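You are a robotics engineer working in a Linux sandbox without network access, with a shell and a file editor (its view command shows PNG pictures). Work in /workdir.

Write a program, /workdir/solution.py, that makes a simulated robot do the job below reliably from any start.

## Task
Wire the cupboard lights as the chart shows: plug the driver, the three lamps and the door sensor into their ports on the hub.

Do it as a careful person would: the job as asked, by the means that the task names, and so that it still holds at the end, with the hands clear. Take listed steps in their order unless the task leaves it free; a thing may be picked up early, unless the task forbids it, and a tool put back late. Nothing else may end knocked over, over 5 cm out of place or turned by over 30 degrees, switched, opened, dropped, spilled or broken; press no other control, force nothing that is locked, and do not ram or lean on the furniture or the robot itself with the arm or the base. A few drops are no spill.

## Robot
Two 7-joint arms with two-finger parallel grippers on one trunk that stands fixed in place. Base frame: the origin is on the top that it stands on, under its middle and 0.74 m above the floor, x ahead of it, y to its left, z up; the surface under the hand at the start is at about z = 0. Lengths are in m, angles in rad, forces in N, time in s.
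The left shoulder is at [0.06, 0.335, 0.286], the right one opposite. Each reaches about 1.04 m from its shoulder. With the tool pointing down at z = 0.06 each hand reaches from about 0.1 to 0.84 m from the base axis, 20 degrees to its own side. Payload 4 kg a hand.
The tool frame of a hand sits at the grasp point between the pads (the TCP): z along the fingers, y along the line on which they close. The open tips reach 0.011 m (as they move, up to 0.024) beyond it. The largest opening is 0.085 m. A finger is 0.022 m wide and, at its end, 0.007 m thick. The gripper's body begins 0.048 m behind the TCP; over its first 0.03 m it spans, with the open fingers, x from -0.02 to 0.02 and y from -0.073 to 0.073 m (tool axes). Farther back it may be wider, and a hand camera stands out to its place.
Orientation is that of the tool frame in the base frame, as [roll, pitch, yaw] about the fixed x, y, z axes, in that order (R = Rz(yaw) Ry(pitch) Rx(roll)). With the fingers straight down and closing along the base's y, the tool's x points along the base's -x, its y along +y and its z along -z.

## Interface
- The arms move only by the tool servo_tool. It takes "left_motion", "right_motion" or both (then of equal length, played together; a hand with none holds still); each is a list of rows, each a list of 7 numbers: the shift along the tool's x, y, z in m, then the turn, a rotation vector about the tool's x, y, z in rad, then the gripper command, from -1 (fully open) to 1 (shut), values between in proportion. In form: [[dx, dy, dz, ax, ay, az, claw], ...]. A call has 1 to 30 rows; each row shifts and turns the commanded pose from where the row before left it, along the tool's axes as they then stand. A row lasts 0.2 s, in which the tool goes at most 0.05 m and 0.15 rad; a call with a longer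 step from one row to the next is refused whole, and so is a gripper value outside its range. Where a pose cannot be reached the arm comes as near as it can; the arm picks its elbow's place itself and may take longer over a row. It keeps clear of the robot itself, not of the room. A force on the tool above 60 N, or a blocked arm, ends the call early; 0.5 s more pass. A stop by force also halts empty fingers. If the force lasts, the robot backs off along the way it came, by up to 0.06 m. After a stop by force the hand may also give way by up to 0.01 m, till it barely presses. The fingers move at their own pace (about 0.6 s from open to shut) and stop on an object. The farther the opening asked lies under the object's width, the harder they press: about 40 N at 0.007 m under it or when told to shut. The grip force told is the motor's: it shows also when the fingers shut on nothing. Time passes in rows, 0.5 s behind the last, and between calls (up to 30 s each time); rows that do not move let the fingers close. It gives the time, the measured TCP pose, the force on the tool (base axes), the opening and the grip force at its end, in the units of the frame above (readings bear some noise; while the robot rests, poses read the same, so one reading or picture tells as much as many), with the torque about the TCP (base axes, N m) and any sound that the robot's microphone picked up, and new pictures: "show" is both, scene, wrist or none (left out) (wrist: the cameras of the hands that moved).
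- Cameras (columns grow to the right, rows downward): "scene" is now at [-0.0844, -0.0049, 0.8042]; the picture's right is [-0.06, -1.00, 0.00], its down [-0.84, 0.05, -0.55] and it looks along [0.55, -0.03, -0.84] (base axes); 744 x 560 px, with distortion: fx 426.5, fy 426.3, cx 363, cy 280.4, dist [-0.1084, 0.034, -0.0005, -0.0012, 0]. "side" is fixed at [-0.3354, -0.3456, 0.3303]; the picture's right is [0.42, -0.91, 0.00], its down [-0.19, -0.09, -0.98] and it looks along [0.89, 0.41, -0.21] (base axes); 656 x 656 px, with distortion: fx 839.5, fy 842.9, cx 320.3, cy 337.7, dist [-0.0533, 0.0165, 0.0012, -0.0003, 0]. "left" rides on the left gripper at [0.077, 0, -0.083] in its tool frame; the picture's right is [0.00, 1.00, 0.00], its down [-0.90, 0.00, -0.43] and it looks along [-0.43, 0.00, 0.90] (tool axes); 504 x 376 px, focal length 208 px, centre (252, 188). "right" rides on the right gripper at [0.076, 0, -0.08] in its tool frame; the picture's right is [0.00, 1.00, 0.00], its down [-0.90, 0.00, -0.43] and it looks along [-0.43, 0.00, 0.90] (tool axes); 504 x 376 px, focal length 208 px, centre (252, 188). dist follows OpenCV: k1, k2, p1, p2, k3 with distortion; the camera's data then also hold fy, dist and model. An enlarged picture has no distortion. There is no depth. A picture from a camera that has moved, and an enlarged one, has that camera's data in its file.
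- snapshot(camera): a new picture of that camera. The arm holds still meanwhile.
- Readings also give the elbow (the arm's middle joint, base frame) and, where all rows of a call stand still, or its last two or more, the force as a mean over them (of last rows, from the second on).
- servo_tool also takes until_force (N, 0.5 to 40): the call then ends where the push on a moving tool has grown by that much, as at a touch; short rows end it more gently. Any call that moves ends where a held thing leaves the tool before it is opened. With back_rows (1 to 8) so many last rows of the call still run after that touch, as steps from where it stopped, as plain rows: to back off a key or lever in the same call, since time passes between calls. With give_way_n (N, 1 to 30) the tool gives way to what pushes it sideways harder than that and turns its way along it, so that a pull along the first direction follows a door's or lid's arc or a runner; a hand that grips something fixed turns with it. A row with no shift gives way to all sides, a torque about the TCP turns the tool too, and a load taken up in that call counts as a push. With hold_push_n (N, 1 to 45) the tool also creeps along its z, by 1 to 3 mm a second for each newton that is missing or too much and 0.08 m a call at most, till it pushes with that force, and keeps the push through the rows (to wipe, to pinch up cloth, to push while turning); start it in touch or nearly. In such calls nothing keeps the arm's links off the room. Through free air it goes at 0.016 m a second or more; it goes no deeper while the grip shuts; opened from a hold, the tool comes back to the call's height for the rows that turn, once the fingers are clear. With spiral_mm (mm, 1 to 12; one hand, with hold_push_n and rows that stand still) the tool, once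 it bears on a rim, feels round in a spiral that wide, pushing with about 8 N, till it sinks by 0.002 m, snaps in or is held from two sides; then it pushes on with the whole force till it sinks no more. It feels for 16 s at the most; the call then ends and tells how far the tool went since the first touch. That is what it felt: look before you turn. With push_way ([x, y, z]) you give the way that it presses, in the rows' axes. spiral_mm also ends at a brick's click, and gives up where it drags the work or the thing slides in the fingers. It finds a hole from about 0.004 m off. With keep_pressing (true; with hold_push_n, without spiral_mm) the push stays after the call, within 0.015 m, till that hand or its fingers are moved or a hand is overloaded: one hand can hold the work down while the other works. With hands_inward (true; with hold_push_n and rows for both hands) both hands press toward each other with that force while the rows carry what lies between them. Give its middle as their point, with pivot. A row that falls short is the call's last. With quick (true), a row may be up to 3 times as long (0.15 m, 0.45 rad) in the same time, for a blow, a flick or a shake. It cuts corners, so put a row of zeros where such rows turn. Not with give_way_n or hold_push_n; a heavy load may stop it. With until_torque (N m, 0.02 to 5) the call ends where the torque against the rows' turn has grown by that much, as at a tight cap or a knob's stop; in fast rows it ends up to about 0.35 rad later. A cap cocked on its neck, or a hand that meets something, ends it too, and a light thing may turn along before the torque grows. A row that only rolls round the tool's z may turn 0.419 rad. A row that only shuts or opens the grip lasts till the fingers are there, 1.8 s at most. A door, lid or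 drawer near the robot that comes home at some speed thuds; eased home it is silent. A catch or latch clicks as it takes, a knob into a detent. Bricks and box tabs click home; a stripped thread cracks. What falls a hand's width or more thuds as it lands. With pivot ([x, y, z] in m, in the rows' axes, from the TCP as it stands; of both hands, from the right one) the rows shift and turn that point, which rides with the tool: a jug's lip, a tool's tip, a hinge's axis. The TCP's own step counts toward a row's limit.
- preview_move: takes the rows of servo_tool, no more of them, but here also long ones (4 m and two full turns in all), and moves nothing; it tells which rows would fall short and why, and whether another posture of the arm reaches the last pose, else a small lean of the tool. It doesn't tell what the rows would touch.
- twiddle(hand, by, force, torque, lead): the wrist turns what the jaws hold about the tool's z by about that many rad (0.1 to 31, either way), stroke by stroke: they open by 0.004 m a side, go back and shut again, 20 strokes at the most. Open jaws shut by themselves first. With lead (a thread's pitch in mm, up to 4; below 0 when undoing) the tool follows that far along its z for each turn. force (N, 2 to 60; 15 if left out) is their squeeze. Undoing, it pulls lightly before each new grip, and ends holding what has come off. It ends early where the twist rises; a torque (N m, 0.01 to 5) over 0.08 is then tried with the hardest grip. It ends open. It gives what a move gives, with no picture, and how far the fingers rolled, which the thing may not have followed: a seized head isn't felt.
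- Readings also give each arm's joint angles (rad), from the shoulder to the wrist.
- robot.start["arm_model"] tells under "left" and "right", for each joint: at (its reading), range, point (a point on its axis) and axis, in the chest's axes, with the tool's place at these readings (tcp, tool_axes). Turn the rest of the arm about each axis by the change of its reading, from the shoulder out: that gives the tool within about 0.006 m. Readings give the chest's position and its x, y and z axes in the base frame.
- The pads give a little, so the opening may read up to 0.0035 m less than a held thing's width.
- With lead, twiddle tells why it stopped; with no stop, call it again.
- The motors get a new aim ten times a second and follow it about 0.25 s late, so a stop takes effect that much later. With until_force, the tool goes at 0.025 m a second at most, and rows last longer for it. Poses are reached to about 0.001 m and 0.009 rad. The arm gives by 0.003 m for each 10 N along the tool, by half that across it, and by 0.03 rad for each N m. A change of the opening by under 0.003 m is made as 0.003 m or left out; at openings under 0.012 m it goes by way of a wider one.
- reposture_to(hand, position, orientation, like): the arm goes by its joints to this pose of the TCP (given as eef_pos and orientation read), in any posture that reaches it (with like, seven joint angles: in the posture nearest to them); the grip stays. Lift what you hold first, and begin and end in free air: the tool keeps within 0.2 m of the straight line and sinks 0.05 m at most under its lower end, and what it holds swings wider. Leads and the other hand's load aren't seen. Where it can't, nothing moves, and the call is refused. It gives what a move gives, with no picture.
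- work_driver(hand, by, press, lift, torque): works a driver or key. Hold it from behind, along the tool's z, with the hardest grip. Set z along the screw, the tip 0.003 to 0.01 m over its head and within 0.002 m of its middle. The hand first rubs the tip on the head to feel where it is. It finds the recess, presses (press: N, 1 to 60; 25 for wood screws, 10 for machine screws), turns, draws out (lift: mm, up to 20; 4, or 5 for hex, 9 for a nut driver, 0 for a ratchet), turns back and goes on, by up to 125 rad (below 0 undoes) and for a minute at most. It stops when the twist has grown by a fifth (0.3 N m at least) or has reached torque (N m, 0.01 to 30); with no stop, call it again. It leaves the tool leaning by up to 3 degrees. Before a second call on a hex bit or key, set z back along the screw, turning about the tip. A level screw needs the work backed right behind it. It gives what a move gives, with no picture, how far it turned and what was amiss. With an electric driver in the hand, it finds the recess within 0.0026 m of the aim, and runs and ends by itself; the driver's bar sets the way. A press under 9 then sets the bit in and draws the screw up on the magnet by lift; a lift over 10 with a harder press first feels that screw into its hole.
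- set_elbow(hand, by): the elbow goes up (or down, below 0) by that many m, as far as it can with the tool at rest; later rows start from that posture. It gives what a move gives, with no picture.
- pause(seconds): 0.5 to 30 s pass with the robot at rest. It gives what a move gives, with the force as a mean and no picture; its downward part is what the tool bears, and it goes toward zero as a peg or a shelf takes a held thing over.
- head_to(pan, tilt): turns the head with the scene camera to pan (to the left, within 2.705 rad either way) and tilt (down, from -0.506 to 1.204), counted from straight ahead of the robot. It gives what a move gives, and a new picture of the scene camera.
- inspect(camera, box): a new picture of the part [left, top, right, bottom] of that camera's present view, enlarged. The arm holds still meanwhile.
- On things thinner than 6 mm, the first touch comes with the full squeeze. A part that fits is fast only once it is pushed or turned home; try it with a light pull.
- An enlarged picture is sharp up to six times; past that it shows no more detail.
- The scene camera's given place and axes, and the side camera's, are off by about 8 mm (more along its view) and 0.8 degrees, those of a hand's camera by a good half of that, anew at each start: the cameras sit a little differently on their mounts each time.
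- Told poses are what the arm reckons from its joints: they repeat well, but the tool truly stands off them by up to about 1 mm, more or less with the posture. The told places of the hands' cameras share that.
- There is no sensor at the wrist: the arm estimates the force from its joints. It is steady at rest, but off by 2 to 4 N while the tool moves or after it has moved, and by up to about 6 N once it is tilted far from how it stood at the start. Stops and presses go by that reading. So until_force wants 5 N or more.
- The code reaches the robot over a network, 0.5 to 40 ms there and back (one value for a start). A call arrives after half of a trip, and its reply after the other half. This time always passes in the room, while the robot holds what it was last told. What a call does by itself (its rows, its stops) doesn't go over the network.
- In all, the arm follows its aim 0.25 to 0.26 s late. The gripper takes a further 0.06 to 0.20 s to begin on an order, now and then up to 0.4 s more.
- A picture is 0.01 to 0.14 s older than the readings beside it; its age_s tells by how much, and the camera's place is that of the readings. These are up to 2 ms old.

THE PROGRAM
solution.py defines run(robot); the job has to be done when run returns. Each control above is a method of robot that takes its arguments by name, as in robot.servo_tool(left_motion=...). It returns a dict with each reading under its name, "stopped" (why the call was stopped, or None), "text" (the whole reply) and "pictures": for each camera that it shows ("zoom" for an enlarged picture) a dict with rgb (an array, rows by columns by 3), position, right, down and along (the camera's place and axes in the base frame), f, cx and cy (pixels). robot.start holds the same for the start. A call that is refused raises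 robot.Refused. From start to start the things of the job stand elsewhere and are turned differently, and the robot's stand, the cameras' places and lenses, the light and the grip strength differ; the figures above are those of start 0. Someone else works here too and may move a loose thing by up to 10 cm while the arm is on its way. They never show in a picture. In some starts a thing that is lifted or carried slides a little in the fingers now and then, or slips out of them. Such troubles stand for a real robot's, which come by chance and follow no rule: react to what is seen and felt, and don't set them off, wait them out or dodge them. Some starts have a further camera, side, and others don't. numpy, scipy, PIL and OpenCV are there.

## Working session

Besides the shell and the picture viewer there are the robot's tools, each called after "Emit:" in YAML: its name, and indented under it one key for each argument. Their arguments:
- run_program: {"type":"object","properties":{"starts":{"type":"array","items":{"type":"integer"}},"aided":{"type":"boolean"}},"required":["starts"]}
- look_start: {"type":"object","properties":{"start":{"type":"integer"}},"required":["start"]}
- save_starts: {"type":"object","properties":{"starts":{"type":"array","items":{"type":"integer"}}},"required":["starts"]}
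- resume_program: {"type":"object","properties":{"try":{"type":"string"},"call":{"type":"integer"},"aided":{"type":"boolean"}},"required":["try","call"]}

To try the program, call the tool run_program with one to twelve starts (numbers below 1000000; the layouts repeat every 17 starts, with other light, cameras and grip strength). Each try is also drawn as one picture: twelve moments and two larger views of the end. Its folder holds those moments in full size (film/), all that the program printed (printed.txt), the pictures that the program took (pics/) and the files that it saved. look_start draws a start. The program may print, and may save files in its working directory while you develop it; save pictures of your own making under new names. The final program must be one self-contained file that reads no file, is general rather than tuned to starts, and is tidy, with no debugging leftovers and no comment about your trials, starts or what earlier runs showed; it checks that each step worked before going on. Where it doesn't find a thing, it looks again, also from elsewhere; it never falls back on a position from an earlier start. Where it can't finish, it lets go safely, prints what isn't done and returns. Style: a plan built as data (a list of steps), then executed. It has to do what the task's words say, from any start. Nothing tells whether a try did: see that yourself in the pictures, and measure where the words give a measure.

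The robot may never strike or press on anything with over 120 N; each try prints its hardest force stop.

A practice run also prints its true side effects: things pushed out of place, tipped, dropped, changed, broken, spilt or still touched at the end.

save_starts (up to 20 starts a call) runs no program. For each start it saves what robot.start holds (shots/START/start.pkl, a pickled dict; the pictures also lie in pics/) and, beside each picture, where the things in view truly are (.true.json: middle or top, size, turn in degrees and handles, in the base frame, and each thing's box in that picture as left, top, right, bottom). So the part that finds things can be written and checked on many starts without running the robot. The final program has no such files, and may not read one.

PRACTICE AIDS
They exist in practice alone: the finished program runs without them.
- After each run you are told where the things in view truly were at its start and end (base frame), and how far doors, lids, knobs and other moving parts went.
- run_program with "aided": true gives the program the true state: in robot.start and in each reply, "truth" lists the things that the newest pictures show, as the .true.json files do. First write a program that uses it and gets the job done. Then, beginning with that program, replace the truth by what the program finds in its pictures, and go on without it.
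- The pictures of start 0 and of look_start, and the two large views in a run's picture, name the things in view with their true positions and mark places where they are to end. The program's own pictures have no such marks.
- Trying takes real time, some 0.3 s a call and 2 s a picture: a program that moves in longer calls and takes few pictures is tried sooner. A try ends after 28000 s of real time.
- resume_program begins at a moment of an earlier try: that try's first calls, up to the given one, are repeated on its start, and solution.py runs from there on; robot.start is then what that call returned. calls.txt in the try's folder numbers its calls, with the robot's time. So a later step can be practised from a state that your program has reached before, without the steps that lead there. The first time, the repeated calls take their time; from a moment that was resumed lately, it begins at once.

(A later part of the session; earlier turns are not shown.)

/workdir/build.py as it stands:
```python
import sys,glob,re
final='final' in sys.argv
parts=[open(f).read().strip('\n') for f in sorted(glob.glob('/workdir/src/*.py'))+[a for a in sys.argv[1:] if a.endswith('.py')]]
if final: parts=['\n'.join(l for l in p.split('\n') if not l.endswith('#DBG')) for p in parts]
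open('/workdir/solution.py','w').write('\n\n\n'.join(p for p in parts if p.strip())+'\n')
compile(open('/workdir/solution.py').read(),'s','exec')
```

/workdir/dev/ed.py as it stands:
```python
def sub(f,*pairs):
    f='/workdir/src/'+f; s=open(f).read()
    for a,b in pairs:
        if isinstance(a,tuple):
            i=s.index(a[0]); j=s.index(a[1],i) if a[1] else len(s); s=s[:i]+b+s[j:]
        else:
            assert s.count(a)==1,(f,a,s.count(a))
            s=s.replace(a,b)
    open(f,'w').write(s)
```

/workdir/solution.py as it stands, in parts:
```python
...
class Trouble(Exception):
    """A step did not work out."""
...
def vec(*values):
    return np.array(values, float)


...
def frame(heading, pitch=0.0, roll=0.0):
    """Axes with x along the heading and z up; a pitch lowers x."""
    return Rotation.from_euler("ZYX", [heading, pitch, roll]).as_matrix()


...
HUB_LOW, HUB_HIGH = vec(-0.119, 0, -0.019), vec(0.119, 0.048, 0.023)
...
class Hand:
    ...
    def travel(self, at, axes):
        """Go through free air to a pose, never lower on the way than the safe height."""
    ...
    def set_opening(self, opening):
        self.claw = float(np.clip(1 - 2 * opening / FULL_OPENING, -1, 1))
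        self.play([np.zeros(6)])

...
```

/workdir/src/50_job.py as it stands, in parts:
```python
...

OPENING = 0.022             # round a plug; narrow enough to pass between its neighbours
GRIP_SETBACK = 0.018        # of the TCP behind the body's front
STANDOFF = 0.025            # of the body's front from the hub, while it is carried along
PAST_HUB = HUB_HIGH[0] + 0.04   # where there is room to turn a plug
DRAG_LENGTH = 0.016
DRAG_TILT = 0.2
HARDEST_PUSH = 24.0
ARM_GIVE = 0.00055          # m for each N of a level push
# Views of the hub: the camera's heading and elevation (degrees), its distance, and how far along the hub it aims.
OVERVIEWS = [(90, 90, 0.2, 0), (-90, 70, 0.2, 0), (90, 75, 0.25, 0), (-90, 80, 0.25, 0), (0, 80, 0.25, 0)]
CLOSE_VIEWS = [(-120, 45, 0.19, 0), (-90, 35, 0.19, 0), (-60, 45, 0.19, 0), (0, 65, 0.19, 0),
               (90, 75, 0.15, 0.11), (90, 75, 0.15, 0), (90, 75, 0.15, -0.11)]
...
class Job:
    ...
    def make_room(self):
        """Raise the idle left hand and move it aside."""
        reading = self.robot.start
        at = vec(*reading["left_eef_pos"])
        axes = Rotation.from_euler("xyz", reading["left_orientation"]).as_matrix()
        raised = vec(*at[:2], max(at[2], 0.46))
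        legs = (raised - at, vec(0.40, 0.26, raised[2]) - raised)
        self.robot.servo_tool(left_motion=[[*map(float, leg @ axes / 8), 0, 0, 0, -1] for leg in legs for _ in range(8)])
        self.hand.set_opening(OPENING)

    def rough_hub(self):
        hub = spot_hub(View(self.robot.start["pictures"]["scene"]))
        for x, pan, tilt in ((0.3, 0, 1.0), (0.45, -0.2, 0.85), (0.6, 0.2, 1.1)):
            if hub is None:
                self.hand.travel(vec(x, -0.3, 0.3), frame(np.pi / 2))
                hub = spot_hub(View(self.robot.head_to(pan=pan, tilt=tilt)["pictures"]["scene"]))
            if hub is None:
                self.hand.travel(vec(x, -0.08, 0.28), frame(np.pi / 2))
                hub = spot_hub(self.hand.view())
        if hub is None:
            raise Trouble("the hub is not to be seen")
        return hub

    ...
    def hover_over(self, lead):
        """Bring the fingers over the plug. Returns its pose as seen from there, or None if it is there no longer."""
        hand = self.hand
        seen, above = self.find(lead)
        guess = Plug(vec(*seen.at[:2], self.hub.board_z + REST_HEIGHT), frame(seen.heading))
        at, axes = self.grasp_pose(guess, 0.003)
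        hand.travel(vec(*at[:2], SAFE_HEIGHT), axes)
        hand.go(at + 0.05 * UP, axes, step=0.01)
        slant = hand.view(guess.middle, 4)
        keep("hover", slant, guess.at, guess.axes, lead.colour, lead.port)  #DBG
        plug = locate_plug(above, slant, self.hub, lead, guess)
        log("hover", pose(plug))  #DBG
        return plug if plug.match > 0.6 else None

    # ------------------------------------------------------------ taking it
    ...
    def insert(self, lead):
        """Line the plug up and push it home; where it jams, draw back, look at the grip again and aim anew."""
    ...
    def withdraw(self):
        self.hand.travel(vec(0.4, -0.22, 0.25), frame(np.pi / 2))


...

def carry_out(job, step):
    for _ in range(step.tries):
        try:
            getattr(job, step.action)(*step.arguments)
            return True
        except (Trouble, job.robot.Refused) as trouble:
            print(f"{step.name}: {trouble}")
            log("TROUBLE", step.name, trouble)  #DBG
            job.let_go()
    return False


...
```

```bash
cd /workdir && python - <<'E'
import sys
sys.path.insert(0,'dev')
from ed import sub
sub('50_job.py',
(('''        reading = self.robot.start
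        at = vec(*reading["left_eef_pos"])''','''    def rough_hub'''),'''        hand = self.hand
        at = vec(*hand.reading["left_eef_pos"])
        axes = Rotation.from_euler("xyz", hand.reading["left_orientation"]).as_matrix()
        raised = vec(*at[:2], max(at[2], IDLE_PLACE[2]))
        aside = vec(*IDLE_PLACE[:2], raised[2])
        rows = [[*map(float, leg @ axes / 8), 0, 0, 0, -1] for leg in (raised - at, aside - raised) for _ in range(8)]
        self.robot.servo_tool(left_motion=rows)
        hand.set_opening(OPENING)
        if np.linalg.norm(hand.reading["left_eef_pos"] - aside) > 0.03:
            raise Trouble("the left hand did not get aside")

'''),
('''DRAG_LENGTH = 0.016
''','''IDLE_PLACE = vec(0.40, 0.26, 0.46)  # for the left hand, out of the right arm's way
REST_PLACE = vec(0.40, -0.22, 0.25)     # for the right hand at the end, clear of the work
DRAG_LENGTH = 0.016
'''),
('''self.hand.travel(vec(0.4, -0.22, 0.25), frame(np.pi / 2))''','''self.hand.travel(REST_PLACE, frame(np.pi / 2))'''),
('''        except (Trouble, job.robot.Refused) as trouble:''','''        except (Trouble, job.robot.Refused, ValueError, cv2.error) as trouble:'''),
('''def carry_out(job, step):
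''','''def carry_out(job, step):
    """Try the step till it works, letting go after each failure. Returns whether it worked."""
'''),
(('''OPENING = 0.022 ''','''# Views of the hub'''),'''OPENING = 0.022                         # round a plug; narrow enough to pass between its neighbours
GRIP_SETBACK = 0.018                    # of the TCP behind the body's front
STANDOFF = 0.025                        # of the body's front from the hub, while it is carried along
PAST_HUB = HUB_HIGH[0] + 0.04           # where there is room to turn a plug
IDLE_PLACE = vec(0.40, 0.26, 0.46)      # for the left hand, out of the right arm's way
REST_PLACE = vec(0.40, -0.22, 0.25)     # for the right hand at the end, clear of the work
DRAG_LENGTH = 0.016
DRAG_TILT = 0.2
HARDEST_PUSH = 24.0
ARM_GIVE = 0.00055                      # m for each N of a level push
'''))
E
python build.py final && cp solution.py solution_v3_final.py && grep -n "log(\|keep(\|brief(\|DBG\|open(\|truth" solution.py; sed -n '/^# -* the job/,/def rough_hub/p' solution.py; grep -n -B3 -A3 "^def spot_plugs\|^# -* the hand\|^# -* the job" solution.py
```

```text
# ---------------------------------------------------------------- the job

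OPENING = 0.022                         # round a plug; narrow enough to pass between its neighbours
GRIP_SETBACK = 0.018                    # of the TCP behind the body's front
STANDOFF = 0.025                        # of the body's front from the hub, while it is carried along
PAST_HUB = HUB_HIGH[0] + 0.04           # where there is room to turn a plug
IDLE_PLACE = vec(0.40, 0.26, 0.46)      # for the left hand, out of the right arm's way
REST_PLACE = vec(0.40, -0.22, 0.25)     # for the right hand at the end, clear of the work
DRAG_LENGTH = 0.016
DRAG_TILT = 0.2
HARDEST_PUSH = 24.0
ARM_GIVE = 0.00055                      # m for each N of a level push
# Views of the hub: the camera's heading and elevation (degrees), its distance, and how far along the hub it aims.
OVERVIEWS = [(90, 90, 0.2, 0), (-90, 70, 0.2, 0), (90, 75, 0.25, 0), (-90, 80, 0.25, 0), (0, 80, 0.25, 0)]
CLOSE_VIEWS = [(-120, 45, 0.19, 0), (-90, 35, 0.19, 0), (-60, 45, 0.19, 0), (0, 65, 0.19, 0),
               (90, 75, 0.15, 0.11), (90, 75, 0.15, 0), (90, 75, 0.15, -0.11)]
# Places in the hub's frame over which to look for the chart, and for plugs.
CHART_STATIONS = [(0.07, -0.02, 0.27), (0.0, -0.06, 0.23), (0.18, -0.04, 0.27), (-0.1, -0.04, 0.27), (0.07, -0.12, 0.3)]
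PLUG_STATIONS = [(x, y) for y in (0.0, -0.12, 0.12) for x in (-0.19, 0.25, 0.03, 0.38)]
# Where to aim, across and up from a port's middle, one try after the other.
AIMS = [(0, 0), (0, 0), (0, 0.0015), (0, -0.0015), (0.0015, 0), (-0.0015, 0), (0, 0.003), (0, -0.003)]


def levelling_pitch(grip):
    """The pitch of the hand that levels the plug in it, as far as the fingertips allow."""
    return np.clip(-angles_of(grip.axes)[1], -0.35, 0.35)


def opening_for(lead, plug, axes):
    """The opening with which fingers that stand this way pass the plug."""
    needed = np.ptp(plug.place(lead.parts[0]) @ axes[:, 1]) + OPENING - BODY[1]
    return needed if needed > OPENING + 0.002 else OPENING


class Job:
    """The steps of the work, and what has been found out so far."""

    def __init__(self, robot):
        self.robot = robot
        self.hand = Hand(robot)
        self.hub = None
        self.leads = {}
        self.grip = None    # the pose in the hand of the plug last taken

    # ------------------------------------------------------------ getting ready

    def make_room(self):
        """Raise the idle left hand and move it aside."""
        hand = self.hand
        at = vec(*hand.reading["left_eef_pos"])
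        axes = Rotation.from_euler("xyz", hand.reading["left_orientation"]).as_matrix()
        raised = vec(*at[:2], max(at[2], IDLE_PLACE[2]))
        aside = vec(*IDLE_PLACE[:2], raised[2])
        rows = [[*map(float, leg @ axes / 8), 0, 0, 0, -1] for leg in (raised - at, aside - raised) for _ in range(8)]
        self.robot.servo_tool(left_motion=rows)
        hand.set_opening(OPENING)
        if np.linalg.norm(hand.reading["left_eef_pos"] - aside) > 0.03:
            raise Trouble("the left hand did not get aside")

    def rough_hub(self):
498-    return max((fit_plug(views, lead, guess, play, hidden) for guess in guesses), key=lambda plug: plug.match)
499-
500-
501:def spot_plugs(view, hub, colour):
502-    """Plug-sized patches of this colour on and about the board, as (middle, heading either way), likeliest first."""
503-    cell = 0.001
504-    under_camera = vec(*view.at[:2], hub.board_z + BODY[2] / 2)
--
585-    return None
586-
587-
588:# ---------------------------------------------------------------- the hand
589-
590-TOOL = np.diag([1.0, -1.0, -1.0])   # the hand's own frame is the tool's turned over: x to the camera, z to the wrist
591-FULL_OPENING = 0.085
--
722-        return camera - axes @ self.camera_at, axes
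723-
724-
725:# ---------------------------------------------------------------- the job
726-
727-OPENING = 0.022                         # round a plug; narrow enough to pass between its neighbours
728-GRIP_SETBACK = 0.018                    # of the TCP behind the body's front
```

Emit:
run_program:
  starts: [41001,41002,41003,41004,41005,41006,41007,41008,41009,41010,41011,41012]

```text
start 41001: the program ran to its end; ended at 263 s after 198 calls; force stops 0; side effects: none; picture: runs/028_start41001/film.png
truly, at the start (base frame, m): driver lead middle [0.132, -0.012, 0.02]; driver plug middle [0.168, -0.068, 0.025], turned -81.0 degrees; left lamp lead middle [0.359, 0.02, 0.02]; left lamp plug middle [0.266, -0.078, 0.025], turned -178.0 degrees; middle lamp lead middle [0.651, 0.072, 0.02]; middle lamp plug middle [0.63, -0.059, 0.025], turned 176.0 degrees; right lamp lead middle [0.781, -0.023, 0.02]; right lamp plug middle [0.668, -0.073, 0.025], turned 176.0 degrees; sensor lead middle [0.919, -0.042, 0.02]; sensor plug middle [0.765, -0.117, 0.025], turned 86.0 degrees; wiring chart middle [0.57, 0.282, 0.133], turned 9.0 degrees
truly, at the end (base frame, m): driver lead middle [0.255, -0.074, 0.022]; driver plug middle [0.335, -0.085, 0.037], turned 0.0 degrees; left lamp lead middle [0.341, -0.045, 0.027]; left lamp plug middle [0.373, -0.084, 0.037], turned 0.0 degrees; middle lamp lead middle [0.535, -0.048, 0.023]; middle lamp plug middle [0.449, -0.084, 0.037], turned 0.0 degrees; right lamp lead middle [0.619, -0.068, 0.022]; right lamp plug middle [0.487, -0.084, 0.037], turned -1.0 degrees; sensor lead middle [0.755, -0.113, 0.023]; sensor plug middle [0.525, -0.082, 0.037], turned 0.0 degrees; wiring chart middle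 [0.57, 0.282, 0.133], turned 9.0 degrees
The chart shows: the black plug (port IN), the red plug (port 1), the yellow plug (port 3), the blue plug (port 4), the green plug (port S)
All five plugs are in their ports.

start 41002: the program ran to its end; ended at 260 s after 200 calls; force stops 0; side effects: none; picture: runs/028_start41002/film.png
truly, at the start (base frame, m): driver lead middle [0.136, -0.014, 0.02]; driver plug middle [0.181, -0.068, 0.025], turned -83.0 degrees; left lamp lead middle [0.351, 0.027, 0.02]; left lamp plug middle [0.25, -0.055, 0.025], turned -177.0 degrees; middle lamp lead middle [0.635, 0.057, 0.02]; middle lamp plug middle [0.589, -0.06, 0.025], turned -174.0 degrees; right lamp lead middle [0.79, -0.026, 0.02]; right lamp plug middle [0.687, -0.088, 0.025], turned 174.0 degrees; sensor lead middle [0.924, -0.042, 0.02]; sensor plug middle [0.777, -0.108, 0.025], turned 78.0 degrees; wiring chart middle [0.474, 0.29, 0.133], turned 1.0 degrees
truly, at the end (base frame, m): driver lead middle [0.256, -0.074, 0.022]; driver plug middle [0.335, -0.084, 0.037], turned 0.0 degrees; left lamp lead middle [0.342, -0.044, 0.026]; left lamp plug middle [0.373, -0.084, 0.037], turned 0.0 degrees; middle lamp lead middle [0.534, -0.047, 0.023]; middle lamp plug middle [0.449, -0.084, 0.037], turned 0.0 degrees; right lamp lead middle [0.618, -0.068, 0.022]; right lamp plug middle [0.487, -0.084, 0.037], turned 0.0 degrees; sensor lead middle [0.756, -0.112, 0.024]; sensor plug middle [0.525, -0.082, 0.037], turned 1.0 degrees; wiring chart middle [0.474, 0.29, 0.133], turned 1.0 degrees
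The chart shows: the black plug (port IN), the red plug (port 1), the yellow plug (port 3), the blue plug (port 4), the green plug (port S)
All five plugs are in their ports.

start 41003: the program ran to its end; ended at 261 s after 201 calls; force stops 0; side effects: none; picture: runs/028_start41003/film.png
truly, at the start (base frame, m): driver lead middle [0.149, -0.032, 0.02]; driver plug middle [0.213, -0.086, 0.025], turned -79.0 degrees; left lamp lead middle [0.361, 0.02, 0.02]; left lamp plug middle [0.272, -0.081, 0.025], turned -177.0 degrees; middle lamp lead middle [0.641, 0.055, 0.02]; middle lamp plug middle [0.602, -0.071, 0.025], turned -180.0 degrees; right lamp lead middle [0.776, -0.026, 0.02]; right lamp plug middle [0.649, -0.076, 0.025], turned 167.0 degrees; sensor lead middle [0.935, -0.041, 0.02]; sensor plug middle [0.801, -0.114, 0.025], turned 85.0 degrees; wiring chart middle [0.462, 0.266, 0.133], turned -2.0 degrees
truly, at the end (base frame, m): driver lead middle [0.254, -0.073, 0.022]; driver plug middle [0.335, -0.084, 0.037], turned 0.0 degrees; left lamp lead middle [0.342, -0.045, 0.027]; left lamp plug middle [0.373, -0.084, 0.037], turned 0.0 degrees; middle lamp lead middle [0.534, -0.048, 0.023]; middle lamp plug middle [0.449, -0.084, 0.037], turned 0.0 degrees; right lamp lead middle [0.62, -0.068, 0.022]; right lamp plug middle [0.487, -0.084, 0.037], turned 0.0 degrees; sensor lead middle [0.756, -0.113, 0.023]; sensor plug middle [0.525, -0.082, 0.037], turned 1.0 degrees; wiring chart middle [0.462, 0.266, 0.133], turned -2.0 degrees
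The chart shows: the black plug (port IN), the red plug (port 1), the yellow plug (port 3), the blue plug (port 4), the green plug (port S)
All five plugs are in their ports.

start 41004: the program ran to its end; ended at 262 s after 200 calls; force stops 0; side effects: none; picture: runs/028_start41004/film.png
truly, at the start (base frame, m): driver lead middle [0.139, -0.021, 0.02]; driver plug middle [0.187, -0.087, 0.025], turned -91.0 degrees; left lamp lead middle [0.362, 0.03, 0.02]; left lamp plug middle [0.266, -0.051, 0.025], turned 178.0 degrees; middle lamp lead middle [0.635, 0.041, 0.02]; middle lamp plug middle [0.589, -0.093, 0.025], turned -179.0 degrees; right lamp lead middle [0.799, -0.021, 0.02]; right lamp plug middle [0.704, -0.075, 0.025], turned 173.0 degrees; sensor lead middle [0.927, -0.041, 0.02]; sensor plug middle [0.786, -0.1, 0.025], turned 80.0 degrees; wiring chart middle [0.556, 0.244, 0.133], turned 3.0 degrees
truly, at the end (base frame, m): driver lead middle [0.255, -0.073, 0.022]; driver plug middle [0.335, -0.084, 0.037], turned 0.0 degrees; left lamp lead middle [0.342, -0.046, 0.027]; left lamp plug middle [0.373, -0.084, 0.037], turned 0.0 degrees; middle lamp lead middle [0.536, -0.047, 0.023]; middle lamp plug middle [0.449, -0.084, 0.037], turned 0.0 degrees; right lamp lead middle [0.618, -0.068, 0.022]; right lamp plug middle [0.487, -0.084, 0.037], turned 0.0 degrees; sensor lead middle [0.755, -0.113, 0.023]; sensor plug middle [0.525, -0.082, 0.037], turned 1.0 degrees; wiring chart middle [0.556, 0.244, 0.133], turned 3.0 degrees
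The chart shows: the black plug (port IN), the red plug (port 1), the yellow plug (port 3), the blue plug (port 4), the green plug (port S)
All five plugs are in their ports.

start 41005: the program ran to its end; ended at 255 s after 200 calls; force stops 0; side effects: none; picture: runs/028_start41005/film.png
truly, at the start (base frame, m): driver lead middle [0.148, -0.034, 0.02]; driver plug middle [0.208, -0.101, 0.025], turned -86.0 degrees; left lamp lead middle [0.355, 0.021, 0.02]; left lamp plug middle [0.251, -0.073, 0.025], turned 177.0 degrees; middle lamp lead middle [0.649, 0.059, 0.02]; middle lamp plug middle [0.621, -0.075, 0.025], turned 176.0 degrees; right lamp lead middle [0.77, -0.017, 0.02]; right lamp plug middle [0.658, -0.057, 0.025], turned 179.0 degrees; sensor lead middle [0.925, -0.035, 0.02]; sensor plug middle [0.778, -0.084, 0.025], turned 86.0 degrees; wiring chart middle [0.47, 0.27, 0.133], turned -9.0 degrees
truly, at the end (base frame, m): driver lead middle [0.253, -0.073, 0.022]; driver plug middle [0.335, -0.084, 0.037], turned 0.0 degrees; left lamp lead middle [0.342, -0.044, 0.027]; left lamp plug middle [0.373, -0.084, 0.037], turned 0.0 degrees; middle lamp lead middle [0.535, -0.048, 0.023]; middle lamp plug middle [0.449, -0.084, 0.037], turned 0.0 degrees; right lamp lead middle [0.62, -0.067, 0.022]; right lamp plug middle [0.487, -0.084, 0.037], turned 0.0 degrees; sensor lead middle [0.755, -0.113, 0.023]; sensor plug middle [0.525, -0.082, 0.037], turned 0.0 degrees; wiring chart middle [0.47, 0.27, 0.133], turned -9.0 degrees
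The chart shows: the black plug (port IN), the red plug (port 1), the yellow plug (port 3), the blue plug (port 4), the green plug (port S)
All five plugs are in their ports.

start 41006: the program ran to its end; ended at 258 s after 201 calls; force stops 0; side effects: none; picture: runs/028_start41006/film.png
truly, at the start (base frame, m): driver lead middle [0.131, -0.007, 0.02]; driver plug middle [0.166, -0.06, 0.025], turned -82.0 degrees; left lamp lead middle [0.352, 0.025, 0.02]; left lamp plug middle [0.258, -0.063, 0.025], turned -171.0 degrees; middle lamp lead middle [0.645, 0.067, 0.02]; middle lamp plug middle [0.621, -0.06, 0.025], turned -175.0 degrees; right lamp lead middle [0.791, -0.019, 0.02]; right lamp plug middle [0.691, -0.063, 0.025], turned 175.0 degrees; sensor lead middle [0.903, -0.052, 0.02]; sensor plug middle [0.728, -0.119, 0.025], turned 86.0 degrees; wiring chart middle [0.489, 0.293, 0.133], turned -6.0 degrees
truly, at the end (base frame, m): driver lead middle [0.256, -0.074, 0.023]; driver plug middle [0.335, -0.084, 0.037], turned 0.0 degrees; left lamp lead middle [0.342, -0.043, 0.027]; left lamp plug middle [0.373, -0.084, 0.037], turned 0.0 degrees; middle lamp lead middle [0.534, -0.048, 0.023]; middle lamp plug middle [0.449, -0.084, 0.037], turned 0.0 degrees; right lamp lead middle [0.618, -0.068, 0.022]; right lamp plug middle [0.487, -0.084, 0.037], turned 0.0 degrees; sensor lead middle [0.755, -0.113, 0.023]; sensor plug middle [0.525, -0.082, 0.037], turned 0.0 degrees; wiring chart middle [0.489, 0.293, 0.133], turned -6.0 degrees
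The chart shows: the black plug (port IN), the red plug (port 1), the yellow plug (port 3), the blue plug (port 4), the green plug (port S)
All five plugs are in their ports.

start 41007: the program ran to its end; ended at 260 s after 200 calls; force stops 0; side effects: none; picture: runs/028_start41007/film.png
truly, at the start (base frame, m): driver lead middle [0.138, -0.017, 0.02]; driver plug middle [0.188, -0.072, 0.025], turned -83.0 degrees; left lamp lead middle [0.348, 0.027, 0.02]; left lamp plug middle [0.24, -0.052, 0.025], turned 177.0 degrees; middle lamp lead middle [0.643, 0.05, 0.02]; middle lamp plug middle [0.616, -0.083, 0.025], turned -172.0 degrees; right lamp lead middle [0.783, -0.022, 0.02]; right lamp plug middle [0.668, -0.068, 0.025], turned 171.0 degrees; sensor lead middle [0.906, -0.046, 0.02]; sensor plug middle [0.741, -0.117, 0.025], turned 78.0 degrees; wiring chart middle [0.547, 0.283, 0.133], turned -2.0 degrees
truly, at the end (base frame, m): driver lead middle [0.255, -0.073, 0.022]; driver plug middle [0.335, -0.084, 0.037], turned 0.0 degrees; left lamp lead middle [0.341, -0.045, 0.026]; left lamp plug middle [0.373, -0.084, 0.037], turned 0.0 degrees; middle lamp lead middle [0.534, -0.048, 0.023]; middle lamp plug middle [0.449, -0.084, 0.037], turned 0.0 degrees; right lamp lead middle [0.619, -0.068, 0.022]; right lamp plug middle [0.487, -0.084, 0.037], turned 0.0 degrees; sensor lead middle [0.757, -0.111, 0.024]; sensor plug middle [0.525, -0.082, 0.037], turned 1.0 degrees; wiring chart middle [0.547, 0.283, 0.133], turned -2.0 degrees
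The chart shows: the black plug (port IN), the red plug (port 1), the yellow plug (port 3), the blue plug (port 4), the green plug (port S)
All five plugs are in their ports.

start 41008: the program ran to its end; ended at 257 s after 199 calls; force stops 0; side effects: none; picture: runs/028_start41008/film.png
truly, at the start (base frame, m): driver lead middle [0.139, -0.016, 0.02]; driver plug middle [0.19, -0.072, 0.025], turned -86.0 degrees; left lamp lead middle [0.358, 0.026, 0.02]; left lamp plug middle [0.256, -0.061, 0.025], turned 178.0 degrees; middle lamp lead middle [0.645, 0.059, 0.02]; middle lamp plug middle [0.614, -0.071, 0.025], turned 180.0 degrees; right lamp lead middle [0.789, -0.023, 0.02]; right lamp plug middle [0.688, -0.076, 0.025], turned 178.0 degrees; sensor lead middle [0.91, -0.037, 0.02]; sensor plug middle [0.748, -0.083, 0.025], turned 77.0 degrees; wiring chart middle [0.453, 0.268, 0.133], turned 4.0 degrees
truly, at the end (base frame, m): driver lead middle [0.255, -0.073, 0.022]; driver plug middle [0.335, -0.084, 0.037], turned 0.0 degrees; left lamp lead middle [0.342, -0.044, 0.026]; left lamp plug middle [0.373, -0.084, 0.037], turned 0.0 degrees; middle lamp lead middle [0.534, -0.048, 0.023]; middle lamp plug middle [0.449, -0.084, 0.037], turned 0.0 degrees; right lamp lead middle [0.621, -0.066, 0.022]; right lamp plug middle [0.487, -0.084, 0.037], turned 0.0 degrees; sensor lead middle [0.756, -0.112, 0.023]; sensor plug middle [0.525, -0.082, 0.037], turned 1.0 degrees; wiring chart middle [0.453, 0.268, 0.133], turned 4.0 degrees
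The chart shows: the black plug (port IN), the red plug (port 1), the yellow plug (port 3), the blue plug (port 4), the green plug (port S)
All five plugs are in their ports.

start 41009: the program ran to its end; ended at 254 s after 200 calls; force stops 0; side effects: none; picture: runs/028_start41009/film.png
truly, at the start (base frame, m): driver lead middle [0.146, -0.021, 0.02]; driver plug middle [0.206, -0.07, 0.025], turned -80.0 degrees; left lamp lead middle [0.355, 0.022, 0.02]; left lamp plug middle [0.255, -0.07, 0.025], turned -180.0 degrees; middle lamp lead middle [0.639, 0.049, 0.02]; middle lamp plug middle [0.594, -0.079, 0.025], turned 179.0 degrees; right lamp lead middle [0.79, -0.021, 0.02]; right lamp plug middle [0.683, -0.068, 0.025], turned 170.0 degrees; sensor lead middle [0.914, -0.033, 0.02]; sensor plug middle [0.758, -0.065, 0.025], turned 85.0 degrees; wiring chart middle [0.556, 0.289, 0.133], turned -2.0 degrees
truly, at the end (base frame, m): driver lead middle [0.254, -0.073, 0.022]; driver plug middle [0.335, -0.084, 0.037], turned 0.0 degrees; left lamp lead middle [0.342, -0.044, 0.027]; left lamp plug middle [0.373, -0.084, 0.037], turned 0.0 degrees; middle lamp lead middle [0.535, -0.047, 0.023]; middle lamp plug middle [0.449, -0.084, 0.037], turned 0.0 degrees; right lamp lead middle [0.624, -0.065, 0.022]; right lamp plug middle [0.487, -0.084, 0.037], turned 0.0 degrees; sensor lead middle [0.756, -0.113, 0.023]; sensor plug middle [0.525, -0.082, 0.037], turned 1.0 degrees; wiring chart middle [0.556, 0.289, 0.133], turned -2.0 degrees
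The chart shows: the black plug (port IN), the red plug (port 1), the yellow plug (port 3), the blue plug (port 4), the green plug (port S)
All five plugs are in their ports.

start 41010: the program ran to its end; ended at 256 s after 202 calls; force stops 0; side effects: none; picture: runs/028_start41010/film.png
truly, at the start (base frame, m): driver lead middle [0.138, -0.027, 0.02]; driver plug middle [0.184, -0.093, 0.025], turned -87.0 degrees; left lamp lead middle [0.352, 0.029, 0.02]; left lamp plug middle [0.246, -0.05, 0.025], turned 178.0 degrees; middle lamp lead middle [0.65, 0.063, 0.02]; middle lamp plug middle [0.638, -0.072, 0.025], turned -174.0 degrees; right lamp lead middle [0.787, -0.024, 0.02]; right lamp plug middle [0.681, -0.074, 0.025], turned 178.0 degrees; sensor lead middle [0.904, -0.049, 0.02]; sensor plug middle [0.732, -0.112, 0.025], turned 84.0 degrees; wiring chart middle [0.447, 0.259, 0.133], turned -7.0 degrees
truly, at the end (base frame, m): driver lead middle [0.255, -0.074, 0.022]; driver plug middle [0.335, -0.085, 0.037], turned 0.0 degrees; left lamp lead middle [0.341, -0.044, 0.026]; left lamp plug middle [0.373, -0.084, 0.037], turned 0.0 degrees; middle lamp lead middle [0.535, -0.048, 0.023]; middle lamp plug middle [0.449, -0.084, 0.037], turned 0.0 degrees; right lamp lead middle [0.619, -0.068, 0.022]; right lamp plug middle [0.487, -0.084, 0.037], turned 0.0 degrees; sensor lead middle [0.757, -0.111, 0.024]; sensor plug middle [0.525, -0.082, 0.037], turned 0.0 degrees; wiring chart middle [0.447, 0.259, 0.133], turned -7.0 degrees
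The chart shows: the black plug (port IN), the red plug (port 1), the yellow plug (port 3), the blue plug (port 4), the green plug (port S)
All five plugs are in their ports.

start 41011: the program ran to its end; ended at 253 s after 201 calls; force stops 0; side effects: none; picture: runs/028_start41011/film.png
truly, at the start (base frame, m): driver lead middle [0.142, -0.006, 0.02]; driver plug middle [0.198, -0.063, 0.025], turned -93.0 degrees; left lamp lead middle [0.361, 0.02, 0.02]; left lamp plug middle [0.262, -0.08, 0.025], turned 175.0 degrees; middle lamp lead middle [0.638, 0.043, 0.02]; middle lamp plug middle [0.596, -0.092, 0.025], turned 180.0 degrees; right lamp lead middle [0.766, -0.028, 0.02]; right lamp plug middle [0.641, -0.078, 0.025], turned 171.0 degrees; sensor lead middle [0.91, -0.038, 0.02]; sensor plug middle [0.748, -0.085, 0.025], turned 76.0 degrees; wiring chart middle [0.505, 0.252, 0.133], turned -1.0 degrees
truly, at the end (base frame, m): driver lead middle [0.254, -0.073, 0.022]; driver plug middle [0.335, -0.084, 0.037], turned 0.0 degrees; left lamp lead middle [0.341, -0.045, 0.027]; left lamp plug middle [0.373, -0.084, 0.037], turned 0.0 degrees; middle lamp lead middle [0.536, -0.047, 0.023]; middle lamp plug middle [0.449, -0.084, 0.037], turned 0.0 degrees; right lamp lead middle [0.622, -0.067, 0.021]; right lamp plug middle [0.487, -0.084, 0.037], turned 0.0 degrees; sensor lead middle [0.756, -0.113, 0.023]; sensor plug middle [0.525, -0.082, 0.037], turned 1.0 degrees; wiring chart middle [0.505, 0.252, 0.133], turned -1.0 degrees
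The chart shows: the black plug (port IN), the red plug (port 1), the yellow plug (port 3), the blue plug (port 4), the green plug (port S)
All five plugs are in their ports.

start 41012: the program ran to its end; ended at 260 s after 202 calls; force stops 0; side effects: none; picture: runs/028_start41012/film.png
truly, at the start (base frame, m): driver lead middle [0.14, -0.015, 0.02]; driver plug middle [0.193, -0.074, 0.025], turned -90.0 degrees; left lamp lead middle [0.362, 0.03, 0.02]; left lamp plug middle [0.276, -0.054, 0.025], turned -174.0 degrees; middle lamp lead middle [0.648, 0.071, 0.02]; middle lamp plug middle [0.617, -0.055, 0.025], turned 174.0 degrees; right lamp lead middle [0.799, -0.022, 0.02]; right lamp plug middle [0.704, -0.08, 0.025], turned 173.0 degrees; sensor lead middle [0.917, -0.036, 0.02]; sensor plug middle [0.763, -0.074, 0.025], turned 76.0 degrees; wiring chart middle [0.517, 0.26, 0.133], turned -5.0 degrees
truly, at the end (base frame, m): driver lead middle [0.255, -0.073, 0.022]; driver plug middle [0.335, -0.084, 0.037], turned 0.0 degrees; left lamp lead middle [0.342, -0.046, 0.027]; left lamp plug middle [0.373, -0.084, 0.037], turned 0.0 degrees; middle lamp lead middle [0.534, -0.048, 0.023]; middle lamp plug middle [0.449, -0.084, 0.037], turned 0.0 degrees; right lamp lead middle [0.622, -0.066, 0.022]; right lamp plug middle [0.487, -0.084, 0.037], turned 0.0 degrees; sensor lead middle [0.755, -0.114, 0.023]; sensor plug middle [0.525, -0.082, 0.037], turned 1.0 degrees; wiring chart middle [0.517, 0.26, 0.133], turned -5.0 degrees
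The chart shows: the black plug (port IN), the red plug (port 1), the yellow plug (port 3), the blue plug (port 4), the green plug (port S)
All five plugs are in their ports.
```

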